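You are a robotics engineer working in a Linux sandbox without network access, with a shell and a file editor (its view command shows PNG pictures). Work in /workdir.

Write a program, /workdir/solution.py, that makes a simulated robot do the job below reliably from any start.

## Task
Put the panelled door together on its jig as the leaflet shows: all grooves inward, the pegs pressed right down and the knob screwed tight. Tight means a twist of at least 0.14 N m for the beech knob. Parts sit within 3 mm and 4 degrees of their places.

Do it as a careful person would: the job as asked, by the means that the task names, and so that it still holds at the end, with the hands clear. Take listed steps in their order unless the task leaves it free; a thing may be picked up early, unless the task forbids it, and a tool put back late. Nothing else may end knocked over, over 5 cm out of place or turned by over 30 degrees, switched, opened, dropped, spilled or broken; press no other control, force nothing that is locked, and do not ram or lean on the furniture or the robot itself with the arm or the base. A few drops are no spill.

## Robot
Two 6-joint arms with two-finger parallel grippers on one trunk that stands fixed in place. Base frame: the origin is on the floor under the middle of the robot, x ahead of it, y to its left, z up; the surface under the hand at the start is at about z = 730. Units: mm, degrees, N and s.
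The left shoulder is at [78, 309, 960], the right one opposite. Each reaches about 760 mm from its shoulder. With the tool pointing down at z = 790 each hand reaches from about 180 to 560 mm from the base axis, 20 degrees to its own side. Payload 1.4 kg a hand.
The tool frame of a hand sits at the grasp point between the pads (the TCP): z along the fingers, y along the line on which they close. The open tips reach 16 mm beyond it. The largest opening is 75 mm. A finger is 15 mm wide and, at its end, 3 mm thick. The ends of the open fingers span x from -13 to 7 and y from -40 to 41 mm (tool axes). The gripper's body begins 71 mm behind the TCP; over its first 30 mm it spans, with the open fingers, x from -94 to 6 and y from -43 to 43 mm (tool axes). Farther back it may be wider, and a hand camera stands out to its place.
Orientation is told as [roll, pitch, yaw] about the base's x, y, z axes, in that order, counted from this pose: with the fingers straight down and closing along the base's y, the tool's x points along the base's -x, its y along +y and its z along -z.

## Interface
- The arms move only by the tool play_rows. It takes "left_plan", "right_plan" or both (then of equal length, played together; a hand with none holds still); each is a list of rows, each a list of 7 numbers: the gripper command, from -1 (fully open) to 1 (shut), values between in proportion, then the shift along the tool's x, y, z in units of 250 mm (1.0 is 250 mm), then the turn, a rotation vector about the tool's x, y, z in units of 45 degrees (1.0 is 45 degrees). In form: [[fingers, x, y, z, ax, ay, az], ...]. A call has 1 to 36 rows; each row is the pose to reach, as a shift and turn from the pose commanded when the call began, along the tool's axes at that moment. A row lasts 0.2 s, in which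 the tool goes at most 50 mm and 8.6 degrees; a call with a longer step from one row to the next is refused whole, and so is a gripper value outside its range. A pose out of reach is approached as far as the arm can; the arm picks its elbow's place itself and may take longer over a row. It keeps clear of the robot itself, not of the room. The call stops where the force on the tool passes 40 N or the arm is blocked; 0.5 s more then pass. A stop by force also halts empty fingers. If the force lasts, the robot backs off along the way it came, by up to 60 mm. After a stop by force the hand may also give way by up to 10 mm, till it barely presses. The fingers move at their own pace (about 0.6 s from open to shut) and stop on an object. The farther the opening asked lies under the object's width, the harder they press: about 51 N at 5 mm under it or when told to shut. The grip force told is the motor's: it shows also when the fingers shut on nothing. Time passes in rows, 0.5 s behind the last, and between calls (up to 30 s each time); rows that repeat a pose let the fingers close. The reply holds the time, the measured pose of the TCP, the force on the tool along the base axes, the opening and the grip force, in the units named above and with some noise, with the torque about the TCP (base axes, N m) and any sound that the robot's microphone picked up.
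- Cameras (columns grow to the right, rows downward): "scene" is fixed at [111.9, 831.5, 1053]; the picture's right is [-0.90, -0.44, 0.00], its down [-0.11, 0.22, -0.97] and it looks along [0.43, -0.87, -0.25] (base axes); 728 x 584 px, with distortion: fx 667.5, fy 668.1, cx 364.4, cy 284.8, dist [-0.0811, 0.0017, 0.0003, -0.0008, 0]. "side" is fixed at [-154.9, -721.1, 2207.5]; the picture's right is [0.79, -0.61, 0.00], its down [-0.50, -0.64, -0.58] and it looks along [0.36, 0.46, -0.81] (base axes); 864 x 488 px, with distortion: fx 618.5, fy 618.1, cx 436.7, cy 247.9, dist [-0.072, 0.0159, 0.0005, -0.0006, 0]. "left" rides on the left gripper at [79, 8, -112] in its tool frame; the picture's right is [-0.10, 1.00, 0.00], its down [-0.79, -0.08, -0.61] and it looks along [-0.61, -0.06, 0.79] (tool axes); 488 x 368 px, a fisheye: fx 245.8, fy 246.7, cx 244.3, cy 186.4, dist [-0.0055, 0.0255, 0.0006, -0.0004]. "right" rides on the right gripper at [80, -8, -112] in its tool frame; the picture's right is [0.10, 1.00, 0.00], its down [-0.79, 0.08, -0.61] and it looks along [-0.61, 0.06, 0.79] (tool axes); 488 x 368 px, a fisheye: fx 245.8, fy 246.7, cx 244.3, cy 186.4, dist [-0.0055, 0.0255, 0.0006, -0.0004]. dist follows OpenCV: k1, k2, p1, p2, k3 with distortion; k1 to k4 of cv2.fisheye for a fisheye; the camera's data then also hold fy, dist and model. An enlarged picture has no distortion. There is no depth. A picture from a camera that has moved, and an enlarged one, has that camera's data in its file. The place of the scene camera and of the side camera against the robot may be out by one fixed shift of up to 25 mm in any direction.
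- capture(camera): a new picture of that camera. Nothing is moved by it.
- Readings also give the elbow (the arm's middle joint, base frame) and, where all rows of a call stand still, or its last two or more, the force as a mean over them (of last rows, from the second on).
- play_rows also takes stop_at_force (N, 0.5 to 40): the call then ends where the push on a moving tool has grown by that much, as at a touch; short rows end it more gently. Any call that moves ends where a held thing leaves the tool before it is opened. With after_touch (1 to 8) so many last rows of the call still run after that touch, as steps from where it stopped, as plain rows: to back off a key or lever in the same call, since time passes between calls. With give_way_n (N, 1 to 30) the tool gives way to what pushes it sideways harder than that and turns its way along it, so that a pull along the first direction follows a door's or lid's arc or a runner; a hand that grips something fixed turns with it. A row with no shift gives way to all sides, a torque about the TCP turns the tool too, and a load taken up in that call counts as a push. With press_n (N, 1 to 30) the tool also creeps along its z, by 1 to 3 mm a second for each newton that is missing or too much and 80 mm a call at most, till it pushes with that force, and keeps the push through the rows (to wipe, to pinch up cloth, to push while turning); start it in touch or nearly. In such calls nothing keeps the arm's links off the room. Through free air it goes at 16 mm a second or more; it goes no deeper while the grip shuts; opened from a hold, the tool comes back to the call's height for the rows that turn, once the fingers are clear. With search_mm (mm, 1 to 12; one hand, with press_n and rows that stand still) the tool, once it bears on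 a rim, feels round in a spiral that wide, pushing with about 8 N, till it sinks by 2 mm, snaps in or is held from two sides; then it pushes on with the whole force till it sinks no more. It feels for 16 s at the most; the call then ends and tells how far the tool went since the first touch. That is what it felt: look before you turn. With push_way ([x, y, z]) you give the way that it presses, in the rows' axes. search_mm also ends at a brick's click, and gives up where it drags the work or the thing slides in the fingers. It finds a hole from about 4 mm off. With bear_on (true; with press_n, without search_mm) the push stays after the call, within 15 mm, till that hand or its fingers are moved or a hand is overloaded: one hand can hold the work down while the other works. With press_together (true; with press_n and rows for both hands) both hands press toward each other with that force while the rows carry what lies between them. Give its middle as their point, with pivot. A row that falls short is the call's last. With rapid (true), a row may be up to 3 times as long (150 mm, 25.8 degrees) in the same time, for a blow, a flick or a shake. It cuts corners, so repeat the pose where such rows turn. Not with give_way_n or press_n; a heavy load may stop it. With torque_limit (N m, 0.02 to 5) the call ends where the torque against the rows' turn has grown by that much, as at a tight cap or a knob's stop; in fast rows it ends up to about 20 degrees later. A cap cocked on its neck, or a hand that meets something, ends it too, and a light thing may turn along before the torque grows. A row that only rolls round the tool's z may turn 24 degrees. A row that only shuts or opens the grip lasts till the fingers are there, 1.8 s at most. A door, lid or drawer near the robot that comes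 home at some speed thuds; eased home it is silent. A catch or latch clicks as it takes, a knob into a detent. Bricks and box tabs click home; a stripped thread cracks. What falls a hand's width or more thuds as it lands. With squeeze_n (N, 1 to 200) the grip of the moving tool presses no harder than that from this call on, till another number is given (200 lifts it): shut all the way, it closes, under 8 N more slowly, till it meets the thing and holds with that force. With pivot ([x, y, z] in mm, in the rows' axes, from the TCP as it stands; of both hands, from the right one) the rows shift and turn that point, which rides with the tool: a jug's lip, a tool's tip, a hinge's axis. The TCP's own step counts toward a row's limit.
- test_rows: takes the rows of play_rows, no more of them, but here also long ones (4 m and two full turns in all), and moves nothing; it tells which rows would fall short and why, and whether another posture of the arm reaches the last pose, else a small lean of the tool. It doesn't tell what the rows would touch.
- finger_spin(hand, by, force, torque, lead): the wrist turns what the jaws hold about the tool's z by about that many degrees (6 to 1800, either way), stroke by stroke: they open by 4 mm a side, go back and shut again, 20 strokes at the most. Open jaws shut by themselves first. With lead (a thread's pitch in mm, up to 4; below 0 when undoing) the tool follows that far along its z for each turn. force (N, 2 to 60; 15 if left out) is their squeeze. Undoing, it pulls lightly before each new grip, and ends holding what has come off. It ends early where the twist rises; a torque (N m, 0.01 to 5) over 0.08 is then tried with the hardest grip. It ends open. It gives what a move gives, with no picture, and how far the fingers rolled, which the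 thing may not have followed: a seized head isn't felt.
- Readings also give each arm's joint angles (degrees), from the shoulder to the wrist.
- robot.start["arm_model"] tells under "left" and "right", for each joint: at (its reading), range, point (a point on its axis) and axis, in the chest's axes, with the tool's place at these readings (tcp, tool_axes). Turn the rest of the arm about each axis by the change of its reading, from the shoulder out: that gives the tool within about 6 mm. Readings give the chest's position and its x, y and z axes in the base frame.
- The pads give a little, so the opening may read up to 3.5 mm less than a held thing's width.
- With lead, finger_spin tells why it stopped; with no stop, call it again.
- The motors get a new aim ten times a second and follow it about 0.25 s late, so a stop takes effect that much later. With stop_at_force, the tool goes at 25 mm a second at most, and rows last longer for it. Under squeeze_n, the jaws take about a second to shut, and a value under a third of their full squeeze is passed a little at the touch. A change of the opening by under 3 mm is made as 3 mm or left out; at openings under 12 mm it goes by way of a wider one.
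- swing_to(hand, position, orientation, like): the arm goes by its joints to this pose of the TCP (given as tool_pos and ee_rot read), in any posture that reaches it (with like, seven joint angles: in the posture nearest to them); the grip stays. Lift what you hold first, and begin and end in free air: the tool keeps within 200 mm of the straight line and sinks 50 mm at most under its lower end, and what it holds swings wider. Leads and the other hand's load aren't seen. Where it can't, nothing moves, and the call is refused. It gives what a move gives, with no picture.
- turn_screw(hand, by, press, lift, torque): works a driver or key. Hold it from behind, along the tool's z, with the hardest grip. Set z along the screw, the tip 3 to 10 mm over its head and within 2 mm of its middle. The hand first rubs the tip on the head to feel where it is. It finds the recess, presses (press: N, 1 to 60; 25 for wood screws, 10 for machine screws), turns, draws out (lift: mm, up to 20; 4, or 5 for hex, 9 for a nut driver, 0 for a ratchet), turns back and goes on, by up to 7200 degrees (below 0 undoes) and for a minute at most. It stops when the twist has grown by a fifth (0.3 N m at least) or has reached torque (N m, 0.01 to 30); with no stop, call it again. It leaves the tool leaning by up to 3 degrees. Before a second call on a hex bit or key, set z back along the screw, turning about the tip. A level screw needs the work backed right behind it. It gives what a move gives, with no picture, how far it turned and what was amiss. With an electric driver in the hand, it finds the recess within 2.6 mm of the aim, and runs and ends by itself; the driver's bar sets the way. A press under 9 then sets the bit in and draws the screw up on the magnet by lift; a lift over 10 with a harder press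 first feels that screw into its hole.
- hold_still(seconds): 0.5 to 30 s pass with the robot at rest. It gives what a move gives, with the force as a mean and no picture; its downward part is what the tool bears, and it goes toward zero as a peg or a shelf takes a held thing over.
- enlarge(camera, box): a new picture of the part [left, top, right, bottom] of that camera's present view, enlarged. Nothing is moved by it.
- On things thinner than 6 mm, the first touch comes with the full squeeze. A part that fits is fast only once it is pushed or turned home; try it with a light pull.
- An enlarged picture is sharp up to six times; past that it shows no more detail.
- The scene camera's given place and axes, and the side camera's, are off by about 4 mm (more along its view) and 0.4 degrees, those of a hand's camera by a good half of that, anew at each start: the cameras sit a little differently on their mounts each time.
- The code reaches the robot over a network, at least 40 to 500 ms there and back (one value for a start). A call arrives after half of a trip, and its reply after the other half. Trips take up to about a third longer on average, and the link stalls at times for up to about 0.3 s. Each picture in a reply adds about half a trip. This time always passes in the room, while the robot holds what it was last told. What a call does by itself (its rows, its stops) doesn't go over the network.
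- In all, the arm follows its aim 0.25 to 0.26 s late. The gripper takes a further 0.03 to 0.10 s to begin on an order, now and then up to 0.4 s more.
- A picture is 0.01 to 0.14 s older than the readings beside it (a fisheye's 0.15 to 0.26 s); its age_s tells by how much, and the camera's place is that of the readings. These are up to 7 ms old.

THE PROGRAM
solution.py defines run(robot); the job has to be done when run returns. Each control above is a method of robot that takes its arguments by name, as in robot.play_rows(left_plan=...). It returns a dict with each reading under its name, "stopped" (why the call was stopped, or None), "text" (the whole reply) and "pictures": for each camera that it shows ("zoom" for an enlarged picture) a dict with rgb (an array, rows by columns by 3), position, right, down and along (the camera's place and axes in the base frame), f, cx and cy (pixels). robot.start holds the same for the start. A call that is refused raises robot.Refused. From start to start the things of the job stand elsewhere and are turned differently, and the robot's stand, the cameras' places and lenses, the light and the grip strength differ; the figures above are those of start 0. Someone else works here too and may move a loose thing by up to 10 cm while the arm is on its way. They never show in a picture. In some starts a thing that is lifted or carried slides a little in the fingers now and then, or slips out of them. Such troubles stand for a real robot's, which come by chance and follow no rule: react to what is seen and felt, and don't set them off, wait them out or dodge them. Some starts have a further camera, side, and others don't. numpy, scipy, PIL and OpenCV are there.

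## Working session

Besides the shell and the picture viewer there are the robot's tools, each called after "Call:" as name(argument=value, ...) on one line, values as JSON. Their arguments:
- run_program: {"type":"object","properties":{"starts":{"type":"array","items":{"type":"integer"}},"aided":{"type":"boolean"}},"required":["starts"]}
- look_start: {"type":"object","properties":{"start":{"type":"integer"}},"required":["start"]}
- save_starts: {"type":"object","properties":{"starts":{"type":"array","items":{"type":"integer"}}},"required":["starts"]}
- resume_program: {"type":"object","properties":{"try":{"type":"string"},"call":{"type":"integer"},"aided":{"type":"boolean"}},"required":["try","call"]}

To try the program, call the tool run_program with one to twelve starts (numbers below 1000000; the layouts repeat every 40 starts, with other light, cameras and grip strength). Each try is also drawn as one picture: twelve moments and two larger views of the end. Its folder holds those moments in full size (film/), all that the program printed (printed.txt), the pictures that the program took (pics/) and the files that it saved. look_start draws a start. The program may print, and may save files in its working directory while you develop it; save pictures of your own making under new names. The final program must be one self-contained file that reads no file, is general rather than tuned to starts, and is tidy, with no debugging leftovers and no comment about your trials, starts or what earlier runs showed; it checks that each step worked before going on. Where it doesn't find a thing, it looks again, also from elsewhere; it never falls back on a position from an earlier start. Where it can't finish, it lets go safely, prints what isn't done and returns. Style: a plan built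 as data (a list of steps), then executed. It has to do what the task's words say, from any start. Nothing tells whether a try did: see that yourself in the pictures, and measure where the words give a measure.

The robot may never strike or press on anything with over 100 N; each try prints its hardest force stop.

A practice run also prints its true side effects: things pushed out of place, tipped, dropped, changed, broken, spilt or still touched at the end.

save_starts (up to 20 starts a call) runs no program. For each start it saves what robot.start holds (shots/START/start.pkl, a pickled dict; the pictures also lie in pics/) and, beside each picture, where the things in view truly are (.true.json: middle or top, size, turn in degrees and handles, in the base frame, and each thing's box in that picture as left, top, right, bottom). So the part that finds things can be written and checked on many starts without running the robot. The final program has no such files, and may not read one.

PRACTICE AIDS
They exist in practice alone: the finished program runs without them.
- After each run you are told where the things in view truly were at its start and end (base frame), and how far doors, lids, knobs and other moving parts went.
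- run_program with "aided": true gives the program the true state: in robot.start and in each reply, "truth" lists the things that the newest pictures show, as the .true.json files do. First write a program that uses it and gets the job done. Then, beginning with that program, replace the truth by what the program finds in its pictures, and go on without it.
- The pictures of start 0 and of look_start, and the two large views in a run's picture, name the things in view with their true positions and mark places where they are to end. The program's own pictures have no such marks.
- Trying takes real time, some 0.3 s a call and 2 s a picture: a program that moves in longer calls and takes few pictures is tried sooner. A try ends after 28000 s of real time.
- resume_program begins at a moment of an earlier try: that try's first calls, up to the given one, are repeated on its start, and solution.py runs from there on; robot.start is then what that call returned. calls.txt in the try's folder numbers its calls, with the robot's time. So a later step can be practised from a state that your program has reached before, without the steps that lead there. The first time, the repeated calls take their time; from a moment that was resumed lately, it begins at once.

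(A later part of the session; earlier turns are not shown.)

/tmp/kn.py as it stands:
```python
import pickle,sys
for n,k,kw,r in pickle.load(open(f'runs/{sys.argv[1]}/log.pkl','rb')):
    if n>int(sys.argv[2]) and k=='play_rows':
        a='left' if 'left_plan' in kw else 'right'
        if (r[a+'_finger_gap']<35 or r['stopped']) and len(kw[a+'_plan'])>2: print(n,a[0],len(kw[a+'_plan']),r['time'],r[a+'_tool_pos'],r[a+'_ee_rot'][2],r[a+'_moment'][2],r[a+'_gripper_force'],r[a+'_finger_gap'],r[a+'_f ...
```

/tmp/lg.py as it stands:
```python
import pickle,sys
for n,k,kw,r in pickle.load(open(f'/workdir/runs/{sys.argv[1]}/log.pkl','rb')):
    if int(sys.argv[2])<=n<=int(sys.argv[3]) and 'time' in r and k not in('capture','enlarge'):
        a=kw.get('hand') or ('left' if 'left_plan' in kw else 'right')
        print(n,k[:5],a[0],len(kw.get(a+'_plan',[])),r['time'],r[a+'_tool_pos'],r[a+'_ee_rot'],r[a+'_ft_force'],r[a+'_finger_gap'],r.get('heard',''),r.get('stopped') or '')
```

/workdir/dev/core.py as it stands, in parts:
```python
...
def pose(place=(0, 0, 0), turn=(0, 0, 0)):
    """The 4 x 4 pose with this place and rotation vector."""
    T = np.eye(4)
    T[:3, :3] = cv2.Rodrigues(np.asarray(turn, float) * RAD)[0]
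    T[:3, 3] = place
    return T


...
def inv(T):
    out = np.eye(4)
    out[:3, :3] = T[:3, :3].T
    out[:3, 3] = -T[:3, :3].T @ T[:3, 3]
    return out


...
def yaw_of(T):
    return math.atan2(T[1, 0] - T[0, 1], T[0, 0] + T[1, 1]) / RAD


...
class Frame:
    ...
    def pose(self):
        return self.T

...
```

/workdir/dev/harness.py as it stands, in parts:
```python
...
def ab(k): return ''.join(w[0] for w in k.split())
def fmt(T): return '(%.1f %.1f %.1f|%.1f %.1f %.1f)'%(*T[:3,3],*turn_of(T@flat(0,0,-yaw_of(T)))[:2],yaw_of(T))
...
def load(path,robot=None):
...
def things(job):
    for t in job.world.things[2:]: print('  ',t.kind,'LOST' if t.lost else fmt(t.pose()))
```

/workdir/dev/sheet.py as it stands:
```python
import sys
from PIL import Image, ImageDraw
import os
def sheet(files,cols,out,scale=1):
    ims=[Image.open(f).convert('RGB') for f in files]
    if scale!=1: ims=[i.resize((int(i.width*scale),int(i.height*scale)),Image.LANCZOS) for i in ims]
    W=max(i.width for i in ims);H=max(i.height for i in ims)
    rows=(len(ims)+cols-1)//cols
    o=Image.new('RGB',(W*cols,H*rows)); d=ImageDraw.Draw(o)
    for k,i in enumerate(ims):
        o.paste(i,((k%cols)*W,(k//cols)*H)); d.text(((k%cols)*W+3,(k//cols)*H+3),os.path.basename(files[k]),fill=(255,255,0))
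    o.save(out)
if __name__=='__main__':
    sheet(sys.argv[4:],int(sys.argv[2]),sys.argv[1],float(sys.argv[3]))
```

Call:
run_program(starts=[85,64,61,43])

```text
start 85: the program crashed; ended at 1132 s after 431 calls; force stops 0; side effects: none; picture: runs/040_start85/film.png
truly, at the start (base frame, mm): knob stile middle [482.0, -45.0, 766.0], turned -90.0 degrees; end rail middle [397.0, 177.0, 760.0], turned -90.0 degrees; end rail middle [397.0, 317.0, 760.0], turned -90.0 degrees; middle rail middle [397.0, 247.0, 760.0], turned -90.0 degrees; long muntin middle [259.0, 245.0, 760.0], turned -90.0 degrees; short muntin middle [197.0, 225.0, 760.0], turned -90.0 degrees; long panel middle [463.0, -330.0, 759.0], turned -90.0 degrees; short panel middle [287.0, -277.0, 759.0], turned -90.0 degrees; long panel middle [376.0, -330.0, 759.0], turned -90.0 degrees; short panel middle [287.0, -394.0, 759.0], turned -90.0 degrees; walnut peg middle [207.0, -250.0, 769.0], turned -90.0 degrees; walnut peg middle [207.0, -288.0, 769.0], turned -90.0 degrees; walnut peg middle [207.0, -326.0, 769.0], turned -90.0 degrees; walnut peg middle [207.0, -364.0, 769.0], turned -90.0 degrees; beech knob middle [207.0, -417.0, 765.0], turned -90.0 degrees; door jig board middle [335.0, -45.0, 747.0], turned -90.0 degrees
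truly, at the end (base frame, mm): knob stile middle [205.0, -45.0, 766.0], turned -92.0 degrees; end rail middle [324.0, -186.0, 760.0], turned -90.0 degrees; end rail middle [324.0, 95.0, 760.0], turned 90.0 degrees; middle rail middle [323.0, -18.0, 760.0], turned -90.0 degrees; long muntin middle [324.0, -101.0, 760.0], turned -90.0 degrees; short muntin middle [324.0, 37.0, 760.0], turned -90.0 degrees; long panel middle [286.0, -100.0, 759.0], turned 90.0 degrees; short panel middle [285.0, 38.0, 759.0], turned -90.0 degrees; long panel middle [363.0, -101.0, 759.0], turned 90.0 degrees; short panel middle [362.0, 38.0, 759.0], turned 90.0 degrees; walnut peg middle [207.0, -250.0, 769.0], turned -90.0 degrees; walnut peg middle [207.0, -288.0, 769.0], turned -90.0 degrees; walnut peg middle [207.0, -326.0, 769.0], turned -90.0 degrees; walnut peg middle [207.0, -364.0, 769.0], turned -90.0 degrees; beech knob middle [207.0, -417.0, 765.0], turned -90.0 degrees; door jig board middle [335.0, -45.0, 747.0], turned -90.0 degrees
real 1473 s 0@0 1@0 2@12 3@36 4@79 5@126 6@177 7@222 8@279 9@320 10@355
Traceback (most recent call last):
  File "/workdir/dev/core.py", line 1625, in slide_in
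    raise Trouble(f"the {kind} sticks")
core.Trouble: the knob stile sticks

During handling of the above exception, another exception occurred:

Traceback (most recent call last):
  File "solution.py", line 4, in run
    steps(robot,tries=3)
    ~~~~~^^^^^^^^^^^^^^^
  File "/workdir/dev/harness.py", line 95, in steps
    for p in PLAN[first:last]: job.attempt(*p)
                               ~~~~~~~~~~~^^^^
  File "/workdir/dev/harness.py", line 84, in attempt
    _att(job,name,step,args)
    ~~~~^^^^^^^^^^^^^^^^^^^^
  File "/workdir/dev/core.py", line 1815, in attempt
    return step(self, **arguments)
  File "/workdir/dev/core.py", line 1630, in slide_in
    self.withdraw(grasp, start)
    ~~~~~~~~~~~~~^^^^^^^^^^^^^^
  File "/workdir/dev/core.py", line 1573, in withdraw
    self.release(grasp, 12)
    ~~~~~~~~~~~~^^^^^^^^^^^
  File "/workdir/dev/harness.py", line 69, in g
    note('>',name,show(*a,**k));r=f(self,*a,**k)
                                  ~^^^^^^^^^^^^^
  File "/workdir/dev/core.py", line 1477, in release
    return arm.look()[thing]
           ~~~~~~~~~~^^^^^^^
KeyError: <core.Thing object at 0x7f2517d6b230>

start 64: the program crashed; ended at 262 s after 85 calls; force stops 0; side effects: none; picture: runs/040_start64/film.png
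truly, at the start (base frame, mm): knob stile middle [632.0, -45.0, 766.0], turned -90.0 degrees; end rail middle [547.0, 177.0, 760.0], turned -90.0 degrees; end rail middle [547.0, 317.0, 760.0], turned -90.0 degrees; middle rail middle [547.0, 247.0, 760.0], turned -90.0 degrees; long muntin middle [409.0, 245.0, 760.0], turned -90.0 degrees; short muntin middle [347.0, 225.0, 760.0], turned -90.0 degrees; long panel middle [613.0, -330.0, 759.0], turned -90.0 degrees; short panel middle [437.0, -277.0, 759.0], turned -90.0 degrees; long panel middle [526.0, -330.0, 759.0], turned -90.0 degrees; short panel middle [437.0, -394.0, 759.0], turned -90.0 degrees; walnut peg middle [357.0, -250.0, 769.0], turned -90.0 degrees; walnut peg middle [357.0, -288.0, 769.0], turned -90.0 degrees; walnut peg middle [357.0, -326.0, 769.0], turned -90.0 degrees; walnut peg middle [357.0, -364.0, 769.0], turned -90.0 degrees; beech knob middle [357.0, -417.0, 765.0], turned -90.0 degrees; door jig board middle [485.0, -45.0, 747.0], turned -90.0 degrees
truly, at the end (base frame, mm): knob stile middle [632.0, -45.0, 766.0], turned -90.0 degrees; end rail middle [430.0, -156.0, 760.0], turned -135.0 degrees; end rail middle [547.0, 317.0, 760.0], turned -90.0 degrees; middle rail middle [473.0, -19.0, 760.0], turned -90.0 degrees; long muntin middle [409.0, 245.0, 760.0], turned -90.0 degrees; short muntin middle [347.0, 225.0, 760.0], turned -90.0 degrees; long panel middle [613.0, -330.0, 759.0], turned -90.0 degrees; short panel middle [437.0, -277.0, 759.0], turned -90.0 degrees; long panel middle [526.0, -330.0, 759.0], turned -90.0 degrees; short panel middle [437.0, -394.0, 759.0], turned -90.0 degrees; walnut peg middle [357.0, -250.0, 769.0], turned -90.0 degrees; walnut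 peg middle [357.0, -288.0, 769.0], turned -90.0 degrees; walnut peg middle [357.0, -326.0, 769.0], turned -90.0 degrees; walnut peg middle [357.0, -364.0, 769.0], turned -90.0 degrees; beech knob middle [357.0, -417.0, 765.0], turned -90.0 degrees; door jig board middle [485.0, -45.0, 747.0], turned -90.0 degrees
[70 210s]   !! play_rows stopped in row 6 (right hand): the held thing left the tool; the commanded pose is now the measured one None
[71 212s] right end rail: the end rail slipped out of the fingers. Trying again.
real 265 s 0@0 1@0 2@14
Traceback (most recent call last):
  File "solution.py", line 4, in run
    steps(robot,tries=3)
    ~~~~~^^^^^^^^^^^^^^^
  File "/workdir/dev/harness.py", line 95, in steps
    for p in PLAN[first:last]: job.attempt(*p)
                               ~~~~~~~~~~~^^^^
  File "/workdir/dev/harness.py", line 84, in attempt
    _att(job,name,step,args)
    ~~~~^^^^^^^^^^^^^^^^^^^^
  File "/workdir/dev/core.py", line 1815, in attempt
    return step(self, **arguments)
  File "/workdir/dev/core.py", line 1620, in slide_in
    grasp, (start, end) = self.take(thing, stations)
                          ~~~~~~~~~^^^^^^^^^^^^^^^^^
  File "/workdir/dev/core.py", line 1500, in take
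    if self.pick(grasp):
       ~~~~~~~~~^^^^^^^
  File "/workdir/dev/harness.py", line 69, in g
    note('>',name,show(*a,**k));r=f(self,*a,**k)
                                  ~^^^^^^^^^^^^^
  File "/workdir/dev/core.py", line 1422, in pick
    fit = arm.look()[thing]
          ~~~~~~~~~~^^^^^^^
KeyError: <core.Thing object at 0x7f72ec5a6d50>

start 61: the program ran to its end; ended at 547 s after 235 calls; force stops 0; side effects: none; picture: runs/040_start61/film.png
truly, at the start (base frame, mm): knob stile middle [482.0, 105.0, 766.0], turned -90.0 degrees; end rail middle [397.0, 327.0, 760.0], turned -90.0 degrees; end rail middle [397.0, 467.0, 760.0], turned -90.0 degrees; middle rail middle [397.0, 397.0, 760.0], turned -90.0 degrees; long muntin middle [259.0, 395.0, 760.0], turned -90.0 degrees; short muntin middle [197.0, 375.0, 760.0], turned -90.0 degrees; long panel middle [463.0, -180.0, 759.0], turned -90.0 degrees; short panel middle [287.0, -127.0, 759.0], turned -90.0 degrees; long panel middle [376.0, -180.0, 759.0], turned -90.0 degrees; short panel middle [287.0, -244.0, 759.0], turned -90.0 degrees; walnut peg middle [207.0, -100.0, 769.0], turned -90.0 degrees; walnut peg middle [207.0, -138.0, 769.0], turned -90.0 degrees; walnut peg middle [207.0, -176.0, 769.0], turned -90.0 degrees; walnut peg middle [207.0, -214.0, 769.0], turned -90.0 degrees; beech knob middle [207.0, -267.0, 765.0], turned -90.0 degrees; hinge stile middle [404.0, 105.0, 760.0], turned -90.0 degrees
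truly, at the end (base frame, mm): knob stile middle [482.0, 105.0, 766.0], turned -90.0 degrees; end rail middle [323.0, -34.0, 760.0], turned -91.0 degrees; end rail middle [323.0, 245.0, 760.0], turned 90.0 degrees; middle rail middle [323.0, 132.0, 760.0], turned -91.0 degrees; long muntin middle [259.0, 395.0, 760.0], turned -90.0 degrees; short muntin middle [178.0, 377.0, 760.0], turned -89.0 degrees; long panel middle [463.0, -180.0, 759.0], turned -90.0 degrees; short panel middle [362.0, 187.0, 759.0], turned -90.0 degrees; long panel middle [361.0, 50.0, 759.0], turned -90.0 degrees; short panel middle [287.0, -244.0, 759.0], turned -90.0 degrees; walnut peg middle [207.0, -100.0, 769.0], turned -90.0 degrees; walnut peg middle [207.0, -138.0, 769.0], turned -90.0 degrees; walnut peg middle [207.0, -176.0, 769.0], turned -90.0 degrees; walnut peg middle [207.0, -214.0, 769.0], turned -90.0 degrees; beech knob middle [207.0, -267.0, 765.0], turned -90.0 degrees; door jig board middle [335.0, 105.0, 747.0], turned -90.0 degrees
[227 528s]   !! play_rows stopped in row 1 (left hand): the held thing left the tool; the commanded pose is now the measured one None
[227 528s] short muntin: the left arm was stopped in row 1 (left hand): the held thing left the tool; the commanded pose is now the measured one. Trying again.
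[232 540s] short muntin: no hand can take the short muntin to its place. Trying again.
[235 547s] TROUBLE no hand can take the short muntin to its place
[235 547s] SNAP 
real 723 s 0@0 1@0 2@13 3@37 4@60 5@102 6@145

start 43: the program ran to its end; ended at 1713 s after 681 calls; force stops 0; side effects: none; picture: runs/040_start43/film.png
truly, at the start (base frame, mm): knob stile middle [532.0, -45.0, 766.0], turned -90.0 degrees; end rail middle [447.0, 177.0, 760.0], turned -90.0 degrees; end rail middle [447.0, 317.0, 760.0], turned -90.0 degrees; middle rail middle [447.0, 247.0, 760.0], turned -90.0 degrees; long muntin middle [309.0, 245.0, 760.0], turned -90.0 degrees; short muntin middle [247.0, 225.0, 760.0], turned -90.0 degrees; long panel middle [513.0, -330.0, 759.0], turned -90.0 degrees; short panel middle [337.0, -277.0, 759.0], turned -90.0 degrees; long panel middle [426.0, -330.0, 759.0], turned -90.0 degrees; short panel middle [337.0, -394.0, 759.0], turned -90.0 degrees; walnut peg middle [257.0, -250.0, 769.0], turned -90.0 degrees; walnut peg middle [257.0, -288.0, 769.0], turned -90.0 degrees; walnut peg middle [257.0, -326.0, 769.0], turned -90.0 degrees; walnut peg middle [257.0, -364.0, 769.0], turned -90.0 degrees; beech knob middle [257.0, -417.0, 765.0], turned -90.0 degrees; door jig board middle [385.0, -45.0, 747.0], turned -90.0 degrees
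truly, at the end (base frame, mm): knob stile middle [292.0, -43.0, 766.0], turned -90.0 degrees; end rail middle [372.0, -184.0, 760.0], turned -90.0 degrees; end rail middle [374.0, 96.0, 760.0], turned 90.0 degrees; middle rail middle [373.0, -18.0, 760.0], turned -90.0 degrees; long muntin middle [374.0, -100.0, 760.0], turned -90.0 degrees; short muntin middle [374.0, 38.0, 760.0], turned -90.0 degrees; long panel middle [336.0, -100.0, 759.0], turned 90.0 degrees; short panel middle [335.0, 38.0, 759.0], turned -91.0 degrees; long panel middle [412.0, -101.0, 759.0], turned 90.0 degrees; short panel middle [412.0, 37.0, 759.0], turned 90.0 degrees; walnut peg middle [452.0, 93.0, 770.0], turned 179.0 degrees; walnut peg middle [296.0, 95.0, 770.0], turned 56.0 degrees; walnut peg middle [451.0, -183.0, 770.0], turned -60.0 degrees; walnut peg middle [293.0, -181.0, 770.0], turned -47.0 degrees; beech knob middle [292.0, -17.0, 785.0], turned -17.0 degrees
[637 1582s] The knob is tight at 0.38 N m.
[640 1586s] knob screwed tight: the door's joints are not shut. Trying again.
[654 1628s] The knob is tight at 0.42 N m.
[657 1632s] knob screwed tight: the door's joints are not shut. Trying again.
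[671 1674s] The knob is tight at 0.36 N m.
[680 1706s] SNAP 
real 2166 s 0@0 1@0 2@12 3@37 4@79 5@124 6@178 7@232 8@269 9@306 10@339 11@379 12@403 13@438 14@473 15@507 16@530 17@548 18@674
```

```bash
cd /workdir; sed -n '/===== 11/,$p' runs/040_start85/trace.txt | cut -c1-200; echo; sed -n '/===== 3/,$p' runs/040_start64/trace.txt | cut -c1-200; echo; sed -n '/===== 7/,$p' runs/040_start61/trace.txt | cut -c1-200; python3 /tmp/lg.py 040_start61 220 235
```

```text
[392 1029s] ===== 11 knob stile
[392 1029s] > pick knob stile right off26 tilt-8
[395 1039s]  look r (146.3 28.9 66.1|2.3 -8.1 15.1) corr [-0.3  0.7  1.4] ks:126/1.00/1.0 F(147.0 -0.0 -0.0|0.0 0.0 89.9) [-0.2  0.9 -0.4] 26.0
[400 1055s] < pick True
[401 1055s]  look r (146.8 25.4 58.1|1.9 -7.6 14.9) corr [ 0.5 -0.7 -0.1] ks:113/0.82/0.8 L(145.6 -0.6 16.4|-0.1 0.4 89.9) [-0.7 -0.8 -1.8] 4.7
[403 1061s]  look r (-124.0 26.1 52.2|2.0 -7.9 15.0) corr [-0.5 -0.6 -0.5] ks:97/0.00/0.0 L(-124.9 0.1 10.5|0.2 0.1 89.7) [-0.6 -0.1 -1.6] 4.7
[403 1061s]  look r (-123.7 26.1 52.2|2.0 -7.9 15.0) corr [-0.2 -0.6 -0.5] ks:110/0.08/0.0 er:113/0.73/0.2 L(-124.6 0.3 11.1|4.6 0.0 87.3) [-0.6 -0.1 -1.6] 4.7
[403 1061s]  look r (-123.7 26.2 52.2|2.0 -7.9 15.0) corr [-0.2 -0.5 -0.5] ks:103/0.05/0.0 er:113/0.73/0.2 L(-124.5 0.4 13.4|4.9 0.7 81.7) [-0.6 -0.1 -1.6] 4.7
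[405 1066s]  look r (-124.6 33.0 42.1|-1.5 -8.0 17.8) corr [-0.5  0.1 -0.1] ks:79/0.00/0.0 er:100/0.76/0.6 er:31/0.32/0.0 lp:35/0.00/0.0 L(-124.1 4.4 3.0|0.1 0.1 90.2) [ 0.7 -0.3 -0.5] 4.8
[405 1066s]  look r (-124.6 33.0 42.1|-1.5 -8.0 17.8) corr [-0.5  0.1 -0.1] ks:76/0.01/0.0 er:37/0.27/0.0 lp:35/0.00/0.0 L(-124.2 4.4 2.8|-0.8 0.1 91.3) [ 0.7 -0.3 -0.5] 4.8
[405 1066s]  look r (-124.5 33.0 42.1|-1.5 -8.0 17.8) corr [-0.4  0.1 -0.1] ks:50/0.08/0.0 er:44/0.25/0.0 L(-123.9 3.8 5.4|-10.1 -1.1 99.3) [ 0.7 -0.3 -0.5] 4.8
[408 1072s]  look r (-124.0 31.6 42.5|-1.1 -8.1 17.4) corr [ 0.   0.2 -0. ] ks:80/0.00/0.0 er:97/0.78/0.7 er:35/0.34/0.0 lp:35/0.00/0.0 L(-123.7 3.4 3.1|0.4 0.1 90.6) [ 0.   0.6 -1. ] 4.8
[408 1072s]  look r (-124.0 31.6 42.5|-1.1 -8.1 17.4) corr [ 0.   0.2 -0. ] ks:81/0.00/0.0 er:37/0.32/0.0 lp:35/0.00/0.0 L(-123.7 3.3 3.2|-1.1 0.0 90.4) [ 0.   0.6 -1. ] 4.8
[408 1072s]  look r (-124.0 31.6 42.5|-1.1 -8.1 17.4) corr [0.1 0.2 0. ] ks:52/0.10/0.0 er:46/0.26/0.0 L(-123.6 2.9 8.5|-7.3 0.7 96.0) [ 0.   0.6 -1. ] 4.8
[408 1072s] > feed knob stile right off26 tilt-8
[411 1080s]  look r (-120.2 31.8 41.4|-0.9 -7.9 16.8) corr [-0.7  0.1 -0. ] ks:95/0.02/0.0 er:30/0.57/0.2 L(-120.3 3.7 1.8|0.4 0.2 89.7) [-0.1  0.1  1.6] 4.8
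[411 1080s]  look r (-120.0 31.8 41.3|-0.9 -7.9 16.8) corr [-0.5  0.1 -0.1] ks:92/0.05/0.0 er:113/0.71/0.5 L(-120.0 3.7 2.7|6.4 0.1 85.3) [-0.1  0.1  1.6] 4.8
[411 1080s]  look r (-119.9 31.8 41.3|-0.9 -7.9 16.8) corr [-0.5  0.1 -0.1] ks:75/0.07/0.0 er:113/0.71/0.5 lp:35/0.77/0.8 L(-119.9 3.6 1.4|10.3 -1.2 80.9) [-0.1  0.1  1.6] 4.8
[413 1085s]  look r (-116.0 31.0 41.4|-0.3 -8.1 16.9) corr [ 0.1  0.3 -0.1] ks:115/0.00/0.0 er:33/0.73/0.7 L(-115.9 3.3 1.6|0.7 0.1 90.3) [-0.4  0.   0.6] 4.8
[413 1085s]  look r (-116.2 31.0 41.4|-0.3 -8.1 16.9) corr [-0.   0.2 -0.1] ks:126/0.06/0.0 er:113/0.73/0.2 L(-116.0 3.5 0.4|4.7 0.2 86.6) [-0.4  0.   0.6] 4.8
[413 1085s]  look r (-116.1 31.0 41.4|-0.3 -8.1 16.9) corr [-0.   0.2 -0.1] ks:94/0.11/0.0 er:113/0.73/0.2 L(-116.3 3.5 -1.8|2.1 1.1 76.6) [-0.4  0.   0.6] 4.8
[415 1090s]  look r (-115.4 30.8 41.2|-0.4 -7.2 16.7) corr [-0.1  0.3  0. ] ks:147/0.05/0.0 L(-116.0 3.5 -0.0|4.8 1.1 86.4) [-1.7  0.   0.6] 4.8
[415 1090s]  look r (-115.3 30.8 41.1|-0.4 -7.2 16.7) corr [ 0.   0.3 -0. ] ks:181/0.09/0.0 L(-115.9 3.3 0.9|0.2 1.4 89.8) [-1.7  0.   0.6] 4.8
[415 1090s]  look r (-115.3 30.8 41.1|-0.4 -7.2 16.7) corr [ 0.   0.3 -0. ] ks:161/0.14/0.0 L(-115.6 2.5 7.4|-2.3 2.4 89.8) [-1.7  0.   0.6] 4.8
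[417 1096s]  look r (-115.2 30.6 41.1|-0.4 -6.9 16.6) corr [-0.   0.1 -0.1] ks:150/0.06/0.0 L(-116.2 3.5 -0.1|4.5 1.6 86.5) [-2.4 -0.1 -0.3] 4.8
[417 1096s]  look r (-115.1 30.6 41.1|-0.4 -6.9 16.6) corr [ 0.1  0.1 -0.1] ks:184/0.18/0.0 L(-115.9 3.4 -1.1|0.6 1.5 89.6) [-2.4 -0.1 -0.3] 4.8
[417 1096s]  look r (-115.2 30.6 41.1|-0.4 -6.9 16.6) corr [-0.1  0.1 -0.1] ks:70/0.13/0.1 er:23/0.26/0.0 L(-115.9 3.2 0.8|16.1 0.9 75.5) [-2.4 -0.1 -0.3] 4.8
[419 1102s]  look r (-114.7 30.8 41.1|-0.6 -6.6 16.9) corr [-0.5  0.  -0.3] ks:186/0.32/0.0 L(-115.7 3.3 -1.6|0.9 2.0 89.6) [-1.9  0.7  1.8] 4.8
[419 1102s]  look r (-114.7 30.8 41.1|-0.6 -6.6 16.9) corr [-0.5  0.  -0.3] ks:186/0.31/0.0 L(-115.7 3.5 -1.8|0.9 1.9 89.6) [-1.9  0.7  1.8] 4.8
[419 1102s]  look r (-114.7 30.8 41.1|-0.6 -6.6 16.9) corr [-0.5  0.  -0.3] ks:186/0.31/0.0 L(-115.7 3.6 -1.8|0.9 2.1 89.6) [-1.9  0.7  1.8] 4.8
[421 1108s]  look r (-114.0 30.8 40.9|-0.6 -6.5 17.0) corr [-0.   0.2  0.1] ks:185/0.34/0.0 L(-115.3 3.7 -2.1|0.9 2.9 89.5) [-3.1  1.   0.3] 4.8
[421 1108s]  look r (-114.0 30.8 40.9|-0.6 -6.5 17.0) corr [-0.   0.2  0.1] ks:187/0.34/0.0 L(-115.2 3.5 -2.2|1.0 3.5 89.6) [-3.1  1.   0.3] 4.8
[421 1108s]  look r (-114.0 30.8 40.9|-0.6 -6.5 17.0) corr [-0.   0.2  0.1] ks:187/0.35/0.0 L(-115.3 4.5 -2.2|1.0 4.9 89.5) [-3.1  1.   0.3] 4.8
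[423 1114s]  look r (-113.5 30.8 40.8|-0.4 -6.1 16.4) corr [-0.3  0.1 -0.1] ks:187/0.36/0.1 L(-115.2 4.0 -2.5|1.0 2.4 89.7) [-3.1  0.3  1.9] 4.8
[423 1114s]  look r (-113.5 30.8 40.8|-0.4 -6.1 16.4) corr [-0.3  0.1 -0.1] ks:187/0.36/0.1 L(-115.2 3.9 -2.5|1.0 1.8 89.6) [-3.1  0.3  1.9] 4.8
[423 1114s]  look r (-113.5 30.8 40.8|-0.4 -6.1 16.4) corr [-0.3  0.1 -0.1] ks:187/0.36/0.1 L(-115.3 4.0 -2.2|0.8 0.7 89.4) [-3.1  0.3  1.9] 4.8
[425 1120s]  look r (-112.5 30.8 40.7|-0.2 -5.8 16.5) corr [-0.1  0.2  0.1] ks:187/0.41/0.1 L(-114.7 4.5 -2.9|0.8 1.4 89.4) [-3.1 -0.6  0.3] 4.8
[425 1120s]  look r (-112.5 30.8 40.7|-0.2 -5.8 16.5) corr [-0.1  0.2  0.1] ks:187/0.41/0.1 L(-114.7 4.6 -2.8|0.7 0.3 89.3) [-3.1 -0.6  0.3] 4.8
[425 1120s]  look r (-112.5 30.8 40.7|-0.2 -5.8 16.5) corr [-0.1  0.2  0.1] ks:187/0.42/0.1 L(-114.6 4.9 -2.9|0.5 -0.7 89.2) [-3.1 -0.6  0.3] 4.8
[425 1120s] < feed False
[427 1125s]  look r (-127.0 27.9 41.4|-0.6 -6.8 16.7) corr [ 0.7 -0.3  0.2] ks:73/0.00/0.0 er:112/0.70/0.5 er:45/0.24/0.0 lp:61/0.43/0.0 L(-128.3 1.2 -2.1|0.1 0.3 89.9) [-0.1 -0.6 -1.1] 4.8
[427 1125s]  look r (-127.0 27.9 41.4|-0.6 -6.8 16.7) corr [ 0.7 -0.3  0.2] ks:68/0.00/0.0 er:107/0.73/0.6 er:45/0.24/0.0 lp:61/0.43/0.0 L(-128.2 1.2 -1.9|-0.5 0.3 90.7) [-0.1 -0.6 -1.1] 4.8
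[427 1125s]  look r (-127.1 27.9 41.5|-0.6 -6.8 16.7) corr [ 0.6 -0.3  0.2] ks:47/0.02/0.0 er:112/0.70/0.5 lp:61/0.43/0.0 L(-128.3 1.3 -0.5|8.9 -0.3 78.0) [-0.1 -0.6 -1.1] 4.8
[427 1125s] > release knob stile right off26 tilt-8
[431 1132s]  look r (-126.3 28.0 62.9|-0.8 -6.7 16.6) corr [ 0.5 -0.5 -0. ] j:16/0.69/1.0 F(-128.3 2.1 0.0|0.0 0.0 89.8) [ 0.6 -1.1  0.3] 17.8

[46 149s] ===== 3 right end rail
[46 149s] > pick end rail left off-18 tilt-16
[49 160s]  look l (40.8 219.0 48.6|-0.1 -15.8 -0.5) corr [-0.5 -1.8  0.6] er:125/0.98/0.9 F(61.9 222.1 0.0|0.0 0.0 -0.0) [-0.5 -0.2  0.1] 60.2
[52 168s] < pick True
[53 168s]  look l (41.7 222.2 45.4|0.1 -15.5 0.1) corr [-0.1  0.5  0. ] er:65/0.91/0.8 L(61.3 222.2 25.3|0.0 0.1 -0.0) [ 1.5  0.4 -1.1] 39.6
[53 168s] > put_down end rail left off-18 tilt-16
[55 174s]  look l (-103.1 -40.1 32.3|-11.0 -11.2 -44.4) corr [ 0.3  1.2 -1.1] er:91/0.98/0.9 L(-89.1 -54.0 12.2|-0.0 -0.0 -44.5) [ 1.3 -1.  -0.5] 39.6
[57 178s]  look l (-105.8 -42.5 21.2|-11.1 -11.1 -45.1) corr [-0.7 -0.6  0.3] er:92/0.99/0.9 L(-91.9 -56.5 1.1|0.1 -0.1 -45.2) [-1.   1.2 -0.3] 39.6
[58 181s] > release end rail left off-18 tilt-16
[62 186s]  look l (-105.6 -40.9 45.7|-10.7 -10.7 -45.0) corr [ 0.1  0.4 -0.8] er:129/0.99/0.9 F(-91.6 -55.1 0.0|0.0 0.0 -45.0) [ 0.7 -0.6 -1. ] 59.6
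[62 186s] > pick end rail right off0 tilt0
[67 203s]  look r (-91.5 -58.1 48.0|-0.1 -0.0 -45.0) corr [-0.8 -1.9 -0.8] er:133/0.98/0.9 F(-91.5 -55.0 0.0|0.0 0.0 -45.1) [ 0.2  0.1 -0.8] 60.0
[70 210s]   !! play_rows stopped in row 6 (right hand): the held thing left the tool; the commanded pose is now the measured one None
[71 212s] right end rail: the end rail slipped out of the fingers. Trying again.
[76 227s]  look l (-6.2 345.1 211.7|-11.8 -0.4 -89.8) corr [-0.2  0.5  0.2]  F(-91.8 -54.5 0.0|0.0 0.0 -44.9) [0.6 0.1 1.1] 59.6
[79 239s]  look l (8.1 138.8 212.1|-9.8 -0.4 89.9) corr [-0.1  1.3  0.2]  F(-91.8 -54.5 0.0|0.0 0.0 -44.9) [0.  0.  0.2] 59.6
[82 254s]  look r (8.3 -137.6 208.0|10.0 -0.0 -90.0) corr [ 0.2  0.1 -0.1]  F(-91.8 -54.5 0.0|0.0 0.0 -44.9) [-0.6 -0.4 -0.3] 0.0
[82 254s] > pick end rail right off0 tilt0
[85 262s]  look r (-89.1 -57.2 50.0|0.1 -0.3 -44.9) corr [ 0.  -0.8 -0.3]  F(-92.1 -55.6 0.0|0.0 0.0 -44.5) [-1.1 -0.1  0.3] 59.6

[221 504s] ===== 7 short muntin
[221 504s] > pick short muntin left off0 tilt0
[225 523s]  look l (-116.2 269.6 53.7|-0.1 23.5 -89.9) corr [ 1.6 -0.  -0.9] sm:76/0.84/0.6 F(-138.4 270.4 0.0|0.0 0.0 90.1) [-0.8  0.3 -1.1] 42.2
[227 528s]   !! play_rows stopped in row 1 (left hand): the held thing left the tool; the commanded pose is now the measured one None
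[227 528s] short muntin: the left arm was stopped in row 1 (left hand): the held thing left the tool; the commanded pose is now the measured one. Trying again.
[229 532s] > pick short muntin left off0 tilt0
[232 540s]  look l (-118.4 269.4 53.0|-0.1 23.9 -89.9) corr [0.6 0.  0. ] sm:49/0.78/0.6 F(-148.2 273.1 0.0|0.0 0.0 90.9) [-1.6 -0.6  0.4] 42.1
[232 540s] < pick False
[232 540s] short muntin: no hand can take the short muntin to its place. Trying again.
[235 547s] TROUBLE no hand can take the short muntin to its place
[235 547s] SNAP 
220 play_ r 10 503.8 [315.0, 68.1, 801.3] [-3.9, -2.7, 92.0] [0.8, -0.3, -0.6] 0.0  
222 play_ r 34 515.9 [285.1, -423.4, 999.7] [-3.5, -2.8, 2.4] [0.3, -0.2, -0.5] 0.0  
223 play_ l 2 517.3 [275.6, 429.3, 1002.3] [4.3, -0.2, 1.8] [0.0, -0.5, -0.4] 42.2  
224 play_ l 24 522.8 [216.9, 379.8, 807.0] [-22.7, 4.4, -90.1] [-0.8, 0.3, -1.1] 42.2  
226 play_ l 16 527.0 [202.1, 379.7, 778.7] [-23.2, 4.5, -90.3] [0.3, -0.5, -0.1] 42.2  
227 play_ l 2 528.3 [197.9, 382.2, 786.6] [-24.9, 5.5, -90.7] [1.7, -1.1, 2.6] 0.0  stopped in row 1 (left hand): the held thing left the tool; the commanded pose is now the measured one
228 swing l 0 529.2 [198.5, 382.2, 786.4] [-24.8, 5.6, -90.8] [0.2, -0.3, -0.4] 0.0  
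229 play_ l 12 532.2 [198.8, 382.4, 823.5] [-24.8, 5.6, -90.7] [0.1, 0.3, 0.5] 0.0  
230 play_ l 2 537.3 [199.0, 382.0, 823.5] [-24.8, 5.6, -90.8] [-0.3, -0.4, 0.3] 42.1  
231 play_ l 8 539.5 [214.7, 379.5, 805.9] [-23.1, 4.4, -90.2] [-1.6, -0.6, 0.4] 42.1  
233 swing l 0 544.0 [214.8, 379.8, 805.9] [-23.0, 4.4, -90.2] [-0.9, -0.3, -0.1] 42.1  
234 play_ l 2 545.0 [214.7, 379.9, 805.9] [-23.0, 4.4, -90.1] [-0.3, 0.4, 0.3] 52.2  
235 play_ l 7 547.0 [215.4, 379.9, 823.2] [-23.1, 4.4, -90.1] [-0.2, -1.2, 0.8] 52.2  
```

```bash
cd /workdir; python3 dev/sheet.py /tmp/s.png 3 0.8 runs/040_start85/look_0401.jpg runs/040_start85/look_0403.jpg runs/040_start85/look_0421.jpg runs/040_start64/look_0067.jpg runs/040_start64/look_0085.jpg runs/040_start61/look_0225.jpg; python3 /tmp/lg.py 040_start64 62 76; python3 /tmp/lg.py 040_start85 398 404
```

```text
63 play_ l 36 194.5 [276.8, 423.1, 1000.7] [1.5, -0.7, -4.8] [0.2, 0.1, -0.9] 59.6  
64 play_ l 1 195.3 [276.8, 423.1, 1000.7] [1.5, -0.7, -4.8] [-0.1, -0.9, 0.0] 59.6  
65 play_ r 2 196.6 [270.7, -421.6, 998.7] [-1.2, 0.4, 0.0] [-0.8, 1.0, 0.2] 60.0  
66 play_ r 28 202.8 [392.9, -100.8, 797.2] [0.0, -1.1, -44.9] [0.2, 0.1, -0.8] 60.0  
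68 play_ r 16 207.1 [393.5, -98.3, 769.0] [0.1, -1.0, -44.8] [-0.9, -0.3, -0.2] 60.0  
69 play_ r 2 208.8 [393.7, -98.3, 769.1] [0.2, -1.0, -44.9] [-0.4, -0.8, -0.2] 39.7  
70 play_ r 7 210.4 [393.1, -97.9, 796.9] [0.1, -1.1, -44.8] [-0.5, -0.5, 0.3] 34.1  stopped in row 6 (right hand): the held thing left the tool; the commanded pose is now the measured one
71 play_ r 5 212.0 [393.1, -98.0, 796.5] [0.1, -1.1, -44.8] [0.9, -0.3, 0.3] 0.0  
72 swing r 0 212.9 [393.1, -98.0, 796.5] [0.1, -1.1, -44.8] [0.5, -0.2, -0.6] 0.0  
73 play_ r 8 215.1 [392.0, -98.5, 817.0] [-0.3, -1.0, -44.7] [0.9, 0.4, 0.3] 0.0  
74 play_ r 27 221.2 [271.6, -420.1, 1000.2] [-1.3, 0.1, -0.3] [-0.2, -0.1, 0.1] 0.0  
75 play_ l 24 226.7 [482.3, 296.0, 962.4] [2.1, -11.0, -94.7] [0.6, 0.1, 1.1] 59.6  
398 play_ r 11 1050.0 [483.9, -19.4, 794.8] [-1.2, -7.5, 16.1] [1.4, 1.6, 0.7] 26.0  
399 play_ r 2 1052.8 [483.8, -19.1, 794.7] [-1.1, -7.5, 16.1] [0.6, 0.4, -0.5] 4.7  
400 play_ r 6 1054.9 [482.6, -19.4, 811.3] [-1.1, -7.1, 16.2] [-0.7, -0.8, -1.8] 4.7  
402 play_ r 23 1061.4 [214.1, -19.9, 805.6] [-1.0, -7.7, 16.0] [-0.6, -0.1, -1.6] 4.7  
404 play_ r 11 1066.1 [213.8, -13.1, 796.2] [-4.8, -6.7, 19.1] [0.7, -0.3, -0.5] 4.8  
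```

View /tmp/s.png

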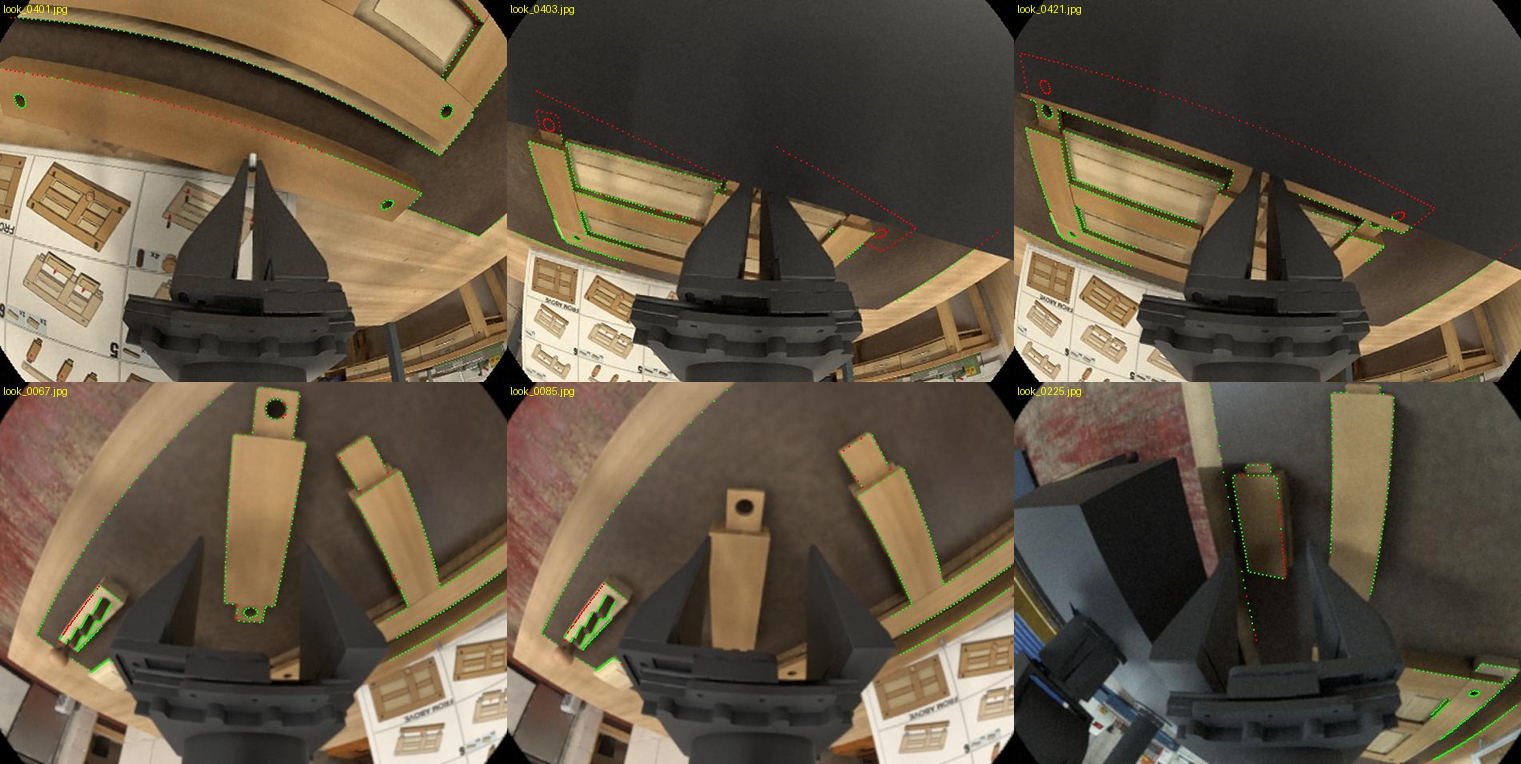

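```bash
cd /workdir; python3 /tmp/kn.py 040_start43 615 | cut -c1-150; cat > /tmp/st.py <<'E'
import sys;sys.path.insert(0,'/workdir/dev')
from harness import *
for f in sys.argv[1:]:
    j=load(f'/workdir/runs/{f}.pkl');print(f,'board in base',fmt(inv(j.world.base.T)))
    print('  ',' '.join(f"{ab(t.kind)}({t.pose()[0,3]:.1f},{t.pose()[1,3]:.1f}|{yaw_of(t.pose()):.1f})" for t in j.world.things[2:] if t.goal is not None))
E
ls runs/040_start43/snap*; OMP_NUM_THREADS=1 python3 /tmp/st.py 040_start43/snap_{548,674,680} 040_start85/snap_392 040_start61/snap_221 038_start45/snap_218 038_start42/snap_715 040_start64/snap_46; sed -n '/===== 17/,$p' runs/040_start43/trace.txt | tail -14 | cut -c1-220
```

```text
616 r 22 1518.2 [292.2, -22.0, 798.8] -27.4 0.01 14.3 29.0 [-0.7, 0.3, 0.4]  
621 r 22 1533.7 [293.2, -22.3, 798.3] -27.4 0.03 14.0 29.0 [-1.1, 0.6, 0.4]  
626 r 22 1549.2 [293.4, -21.8, 798.5] -27.2 -0.01 14.7 28.7 [1.1, 1.1, 1.7]  
631 r 22 1564.5 [294.1, -22.4, 798.1] -26.4 0.18 12.5 28.7 [0.3, 0.1, 0.9]  
636 r 11 1577.2 [297.2, -25.6, 801.1] 80.0 0.38 24.4 29.0 [-3.1, -0.7, -0.8]  
637 r 19 1581.8 [295.6, -25.6, 801.2] 79.7 0.22 24.0 29.0 [-0.7, -1.9, 0.3]  
647 r 22 1607.6 [293.9, -22.2, 799.3] -26.7 0.17 12.9 28.7 [0.2, -0.2, 1.7]  
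653 r 11 1623.5 [297.2, -25.5, 803.5] 80.1 0.42 24.2 29.0 [-3.1, -0.5, 3.6]  
654 r 19 1628.1 [295.5, -25.5, 803.5] 79.6 0.27 23.9 29.0 [0.3, 0.4, 0.4]  
664 r 22 1653.9 [293.2, -22.4, 799.8] -26.5 0.16 12.5 28.7 [0.3, 0.2, 0.5]  
670 r 11 1669.7 [297.2, -25.5, 803.1] 80.1 0.36 24.9 29.0 [-3.9, -1.3, 0.4]  
671 r 19 1674.3 [295.8, -25.5, 802.8] 79.8 0.24 24.7 29.0 [-0.7, -0.2, 0.4]  
runs/040_start43/snap_0.pkl
runs/040_start43/snap_12.pkl
runs/040_start43/snap_124.pkl
runs/040_start43/snap_178.pkl
runs/040_start43/snap_232.pkl
runs/040_start43/snap_269.pkl
runs/040_start43/snap_306.pkl
runs/040_start43/snap_339.pkl
runs/040_start43/snap_37.pkl
runs/040_start43/snap_379.pkl
runs/040_start43/snap_403.pkl
runs/040_start43/snap_438.pkl
runs/040_start43/snap_473.pkl
runs/040_start43/snap_507.pkl
runs/040_start43/snap_530.pkl
runs/040_start43/snap_548.pkl
runs/040_start43/snap_674.pkl
runs/040_start43/snap_680.pkl
runs/040_start43/snap_79.pkl
040_start43/snap_548 board in base (394.2 -47.7 750.2|0.0 0.1 -0.4)
   hs(69.4,0.1|89.9) ks(-92.7,0.6|90.0) mr(-11.4,26.3|-0.0) er(-11.5,-139.8|-0.2) er(-11.1,141.1|180.0) lm(-11.0,-56.0|-89.9) sm(-10.4,82.0|-89.8) lp(-48.9,-55.4|89.9) lp(28.2,-56.6|90.0) sp(-50.7,82.5|89.5) sp(28.1,82.5|89.5) p(66.2,138.2|-0.0) p(-89.8,138.6|-0.0) p(66.3,-137.7|0.0) p(-89.8,-137.3|0.0)
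040_start43/snap_674 board in base (394.1 -47.7 750.1|0.0 0.1 -0.4)
   hs(68.9,0.5|89.7) ks(-93.5,1.7|89.6) mr(-11.4,26.6|-0.3) er(-11.5,-139.8|-0.2) er(-10.8,140.8|179.9) lm(-11.3,-56.1|-90.2) sm(-10.8,81.9|-90.2) lp(-48.9,-55.5|89.9) lp(28.2,-56.7|90.0) sp(-50.8,82.5|89.5) sp(28.1,82.4|89.5) p(66.7,138.9|0.7) p(-89.4,138.1|1.0) p(66.3,-137.8|0.0) p(-89.7,-137.3|0.0)
040_start43/snap_680 board in base (394.1 -47.8 750.3|0.0 0.1 -0.4)
   hs(69.2,0.1|89.9) ks(-93.4,1.9|89.6) mr(-12.1,26.8|-0.4) er(-13.6,-139.3|-0.6) er(-11.4,141.1|179.7) lm(-11.3,-56.1|-90.2) sm(-10.8,81.9|-90.1) lp(-48.9,-55.5|89.9) lp(28.2,-56.7|90.0) sp(-50.8,82.5|89.5) sp(28.1,82.4|89.5) p(66.6,138.3|1.2) p(-89.2,137.9|1.0) p(65.9,-137.9|-0.0) p(-91.3,-135.5|-0.4)
040_start85/snap_392 board in base (343.6 -49.9 750.6|0.0 0.1 -1.0)
   hs(69.4,-0.2|89.9) mr(-11.7,26.4|-0.3) er(-11.7,-140.4|-0.2) er(-11.7,140.7|180.0) lm(-10.4,-56.1|-90.1) sm(-11.1,81.7|-90.2) lp(-49.0,-55.2|90.2) lp(26.2,-55.0|89.4) sp(-50.8,82.1|89.8) sp(26.6,82.4|89.9)
040_start61/snap_221 board in base (324.0 101.2 752.0|-0.0 0.1 -0.5)
   hs(69.5,-0.0|90.0) mr(-11.9,26.8|-0.6) er(-12.0,138.6|-179.4) er(-11.7,-139.6|-0.5) lp(25.9,-56.6|89.7) sp(26.9,79.7|-89.9)
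038_start45/snap_218 board in base (343.1 -48.9 749.3|-0.0 0.1 -0.8)
   hs(69.5,-0.4|89.9) mr(-11.7,26.4|-0.4) er(-11.8,-140.2|-0.2) er(-11.7,139.8|-179.9) lp(25.9,-55.4|90.0) sp(26.6,82.3|89.9)
038_start42/snap_715 board in base (475.5 106.9 752.2|0.0 0.1 0.5)
   hs(69.6,-0.1|89.9) ks(-93.5,-0.2|89.7) mr(-11.7,26.2|0.2) er(-11.3,140.4|-179.8) er(-11.5,-140.2|0.0) lm(-10.5,-56.9|-90.0) sm(-10.4,81.7|-89.8) lp(26.7,-56.6|90.0) lp(-49.9,-55.7|90.2) sp(-49.9,81.8|-90.5) sp(28.0,81.9|-89.7) p(-89.7,137.7|-0.0) p(65.9,138.3|-0.0) p(66.7,-138.2|-0.2) p(-91.4,-138.1|-0.0)
040_start64/snap_46 board in base (482.3 -44.3 749.7|-0.0 0.0 0.4)
   hs(69.1,-0.3|90.0) mr(-12.1,26.1|-0.0)
[650 1614s]  look r (-93.4 26.5 46.8|-0.4 0.2 104.9) corr [-0.  -0.1 -0.2] mr:48/0.60/0.2 lm:30/0.50/0.0 k:13/0.69/0.7 F(-92.3 26.7 20.0|0.0 0.0 0.0) [-1.3 -0.9 -0.3] 49.8
[654 1628s] The knob is tight at 0.42 N m.
[657 1632s]  look r (-91.0 28.9 75.0|-0.4 -0.3 76.7) corr [-0.3  0.6 -0.1] hs:89/0.76/0.5 mr:28/0.79/0.6 lm:60/0.58/0.2 k:0/0.00/0.0 F(-92.3 26.7 20.0|0.0 0.0 0.0) [ 0.   0.8 -0.2] 49.8
[657 1632s] knob screwed tight: the door's joints are not shut. Trying again.
[660 1638s]  look r (-92.6 25.5 75.0|-0.5 0.5 119.6) corr [ 0.3  0.1 -0.3] hs:51/0.75/0.5 k:15/0.73/0.8 F(-92.3 26.7 20.0|0.0 0.0 0.0) [-0.6  0.  -0.7] 49.8
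[667 1660s]  look r (-92.5 26.5 46.5|-0.2 -0.1 104.8) corr [ 0.4 -0.1 -0.5] mr:47/0.62/0.2 lm:30/0.50/0.0 k:13/0.54/0.5 F(-92.3 26.7 20.0|0.0 0.0 0.0) [ 0.   0.5 -0.3] 49.8
[671 1674s] The knob is tight at 0.36 N m.
[674 1679s]  look r (-90.6 28.1 74.4|-0.6 -0.3 77.2) corr [-0.1  0.6 -0. ] lm:60/0.57/0.1 k:0/0.00/0.0 F(-92.3 26.7 20.0|0.0 0.0 0.0) [-0.8  0.4 -0.2] 49.8
[674 1679s] DONE 17 knob screwed tight (from 548) (-92.3 26.7 20.0|0.0 0.0 0.0)
[674 1679s] ===== 18 check of the door
[677 1693s]  look l (11.4 83.1 140.6|-0.3 -0.3 0.1) corr [0.6 0.3 0.2] k:0/0.00/0.0 F(-92.3 26.7 20.0|0.0 0.0 0.0) [-1.6  1.4 -0.1] 38.9
[680 1706s]  look r (12.8 -81.9 137.0|0.0 -0.4 -0.2) corr [ 0.3 -0.5  0.6] k:0/0.00/0.0 F(-92.3 26.7 20.0|0.0 0.0 0.0) [ 0.2 -0.6 -0.1] 49.8
[680 1706s] DONE 18 check of the door (from 674) (-92.3 26.7 20.0|0.0 0.0 0.0)
[680 1706s] SNAP 
```

```bash
cd /workdir; ls; ls *.png dev 2>/dev/null | head -40; python3 dev/sheet.py /tmp/s.png 3 0.8 runs/040_start43/look_0548.jpg runs/040_start43/look_0640.jpg runs/040_start43/look_0677.jpg 2>&1 | tail -1; ls runs/040_start43/look_06*
```

```text
dev
pics
runs
shots
solution.py
start0
dev:
__pycache__
ba.pkl
ba.py
bak
build.sh
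cal0.py
core.py
dbg.py
ed.py
harness.py
kin.py
kin0.py
replay.py
sheet.py
src
vis0.py
FileNotFoundError: [Errno 2] No such file or directory: 'runs/040_start43/look_0548.jpg'
runs/040_start43/look_0604.jpg
runs/040_start43/look_0609.jpg
runs/040_start43/look_0614.jpg
runs/040_start43/look_0619.jpg
runs/040_start43/look_0624.jpg
runs/040_start43/look_0629.jpg
runs/040_start43/look_0634.jpg
runs/040_start43/look_0640.jpg
runs/040_start43/look_0643.jpg
runs/040_start43/look_0650.jpg
runs/040_start43/look_0657.jpg
runs/040_start43/look_0660.jpg
runs/040_start43/look_0667.jpg
runs/040_start43/look_0674.jpg
runs/040_start43/look_0677.jpg
runs/040_start43/look_0680.jpg
```

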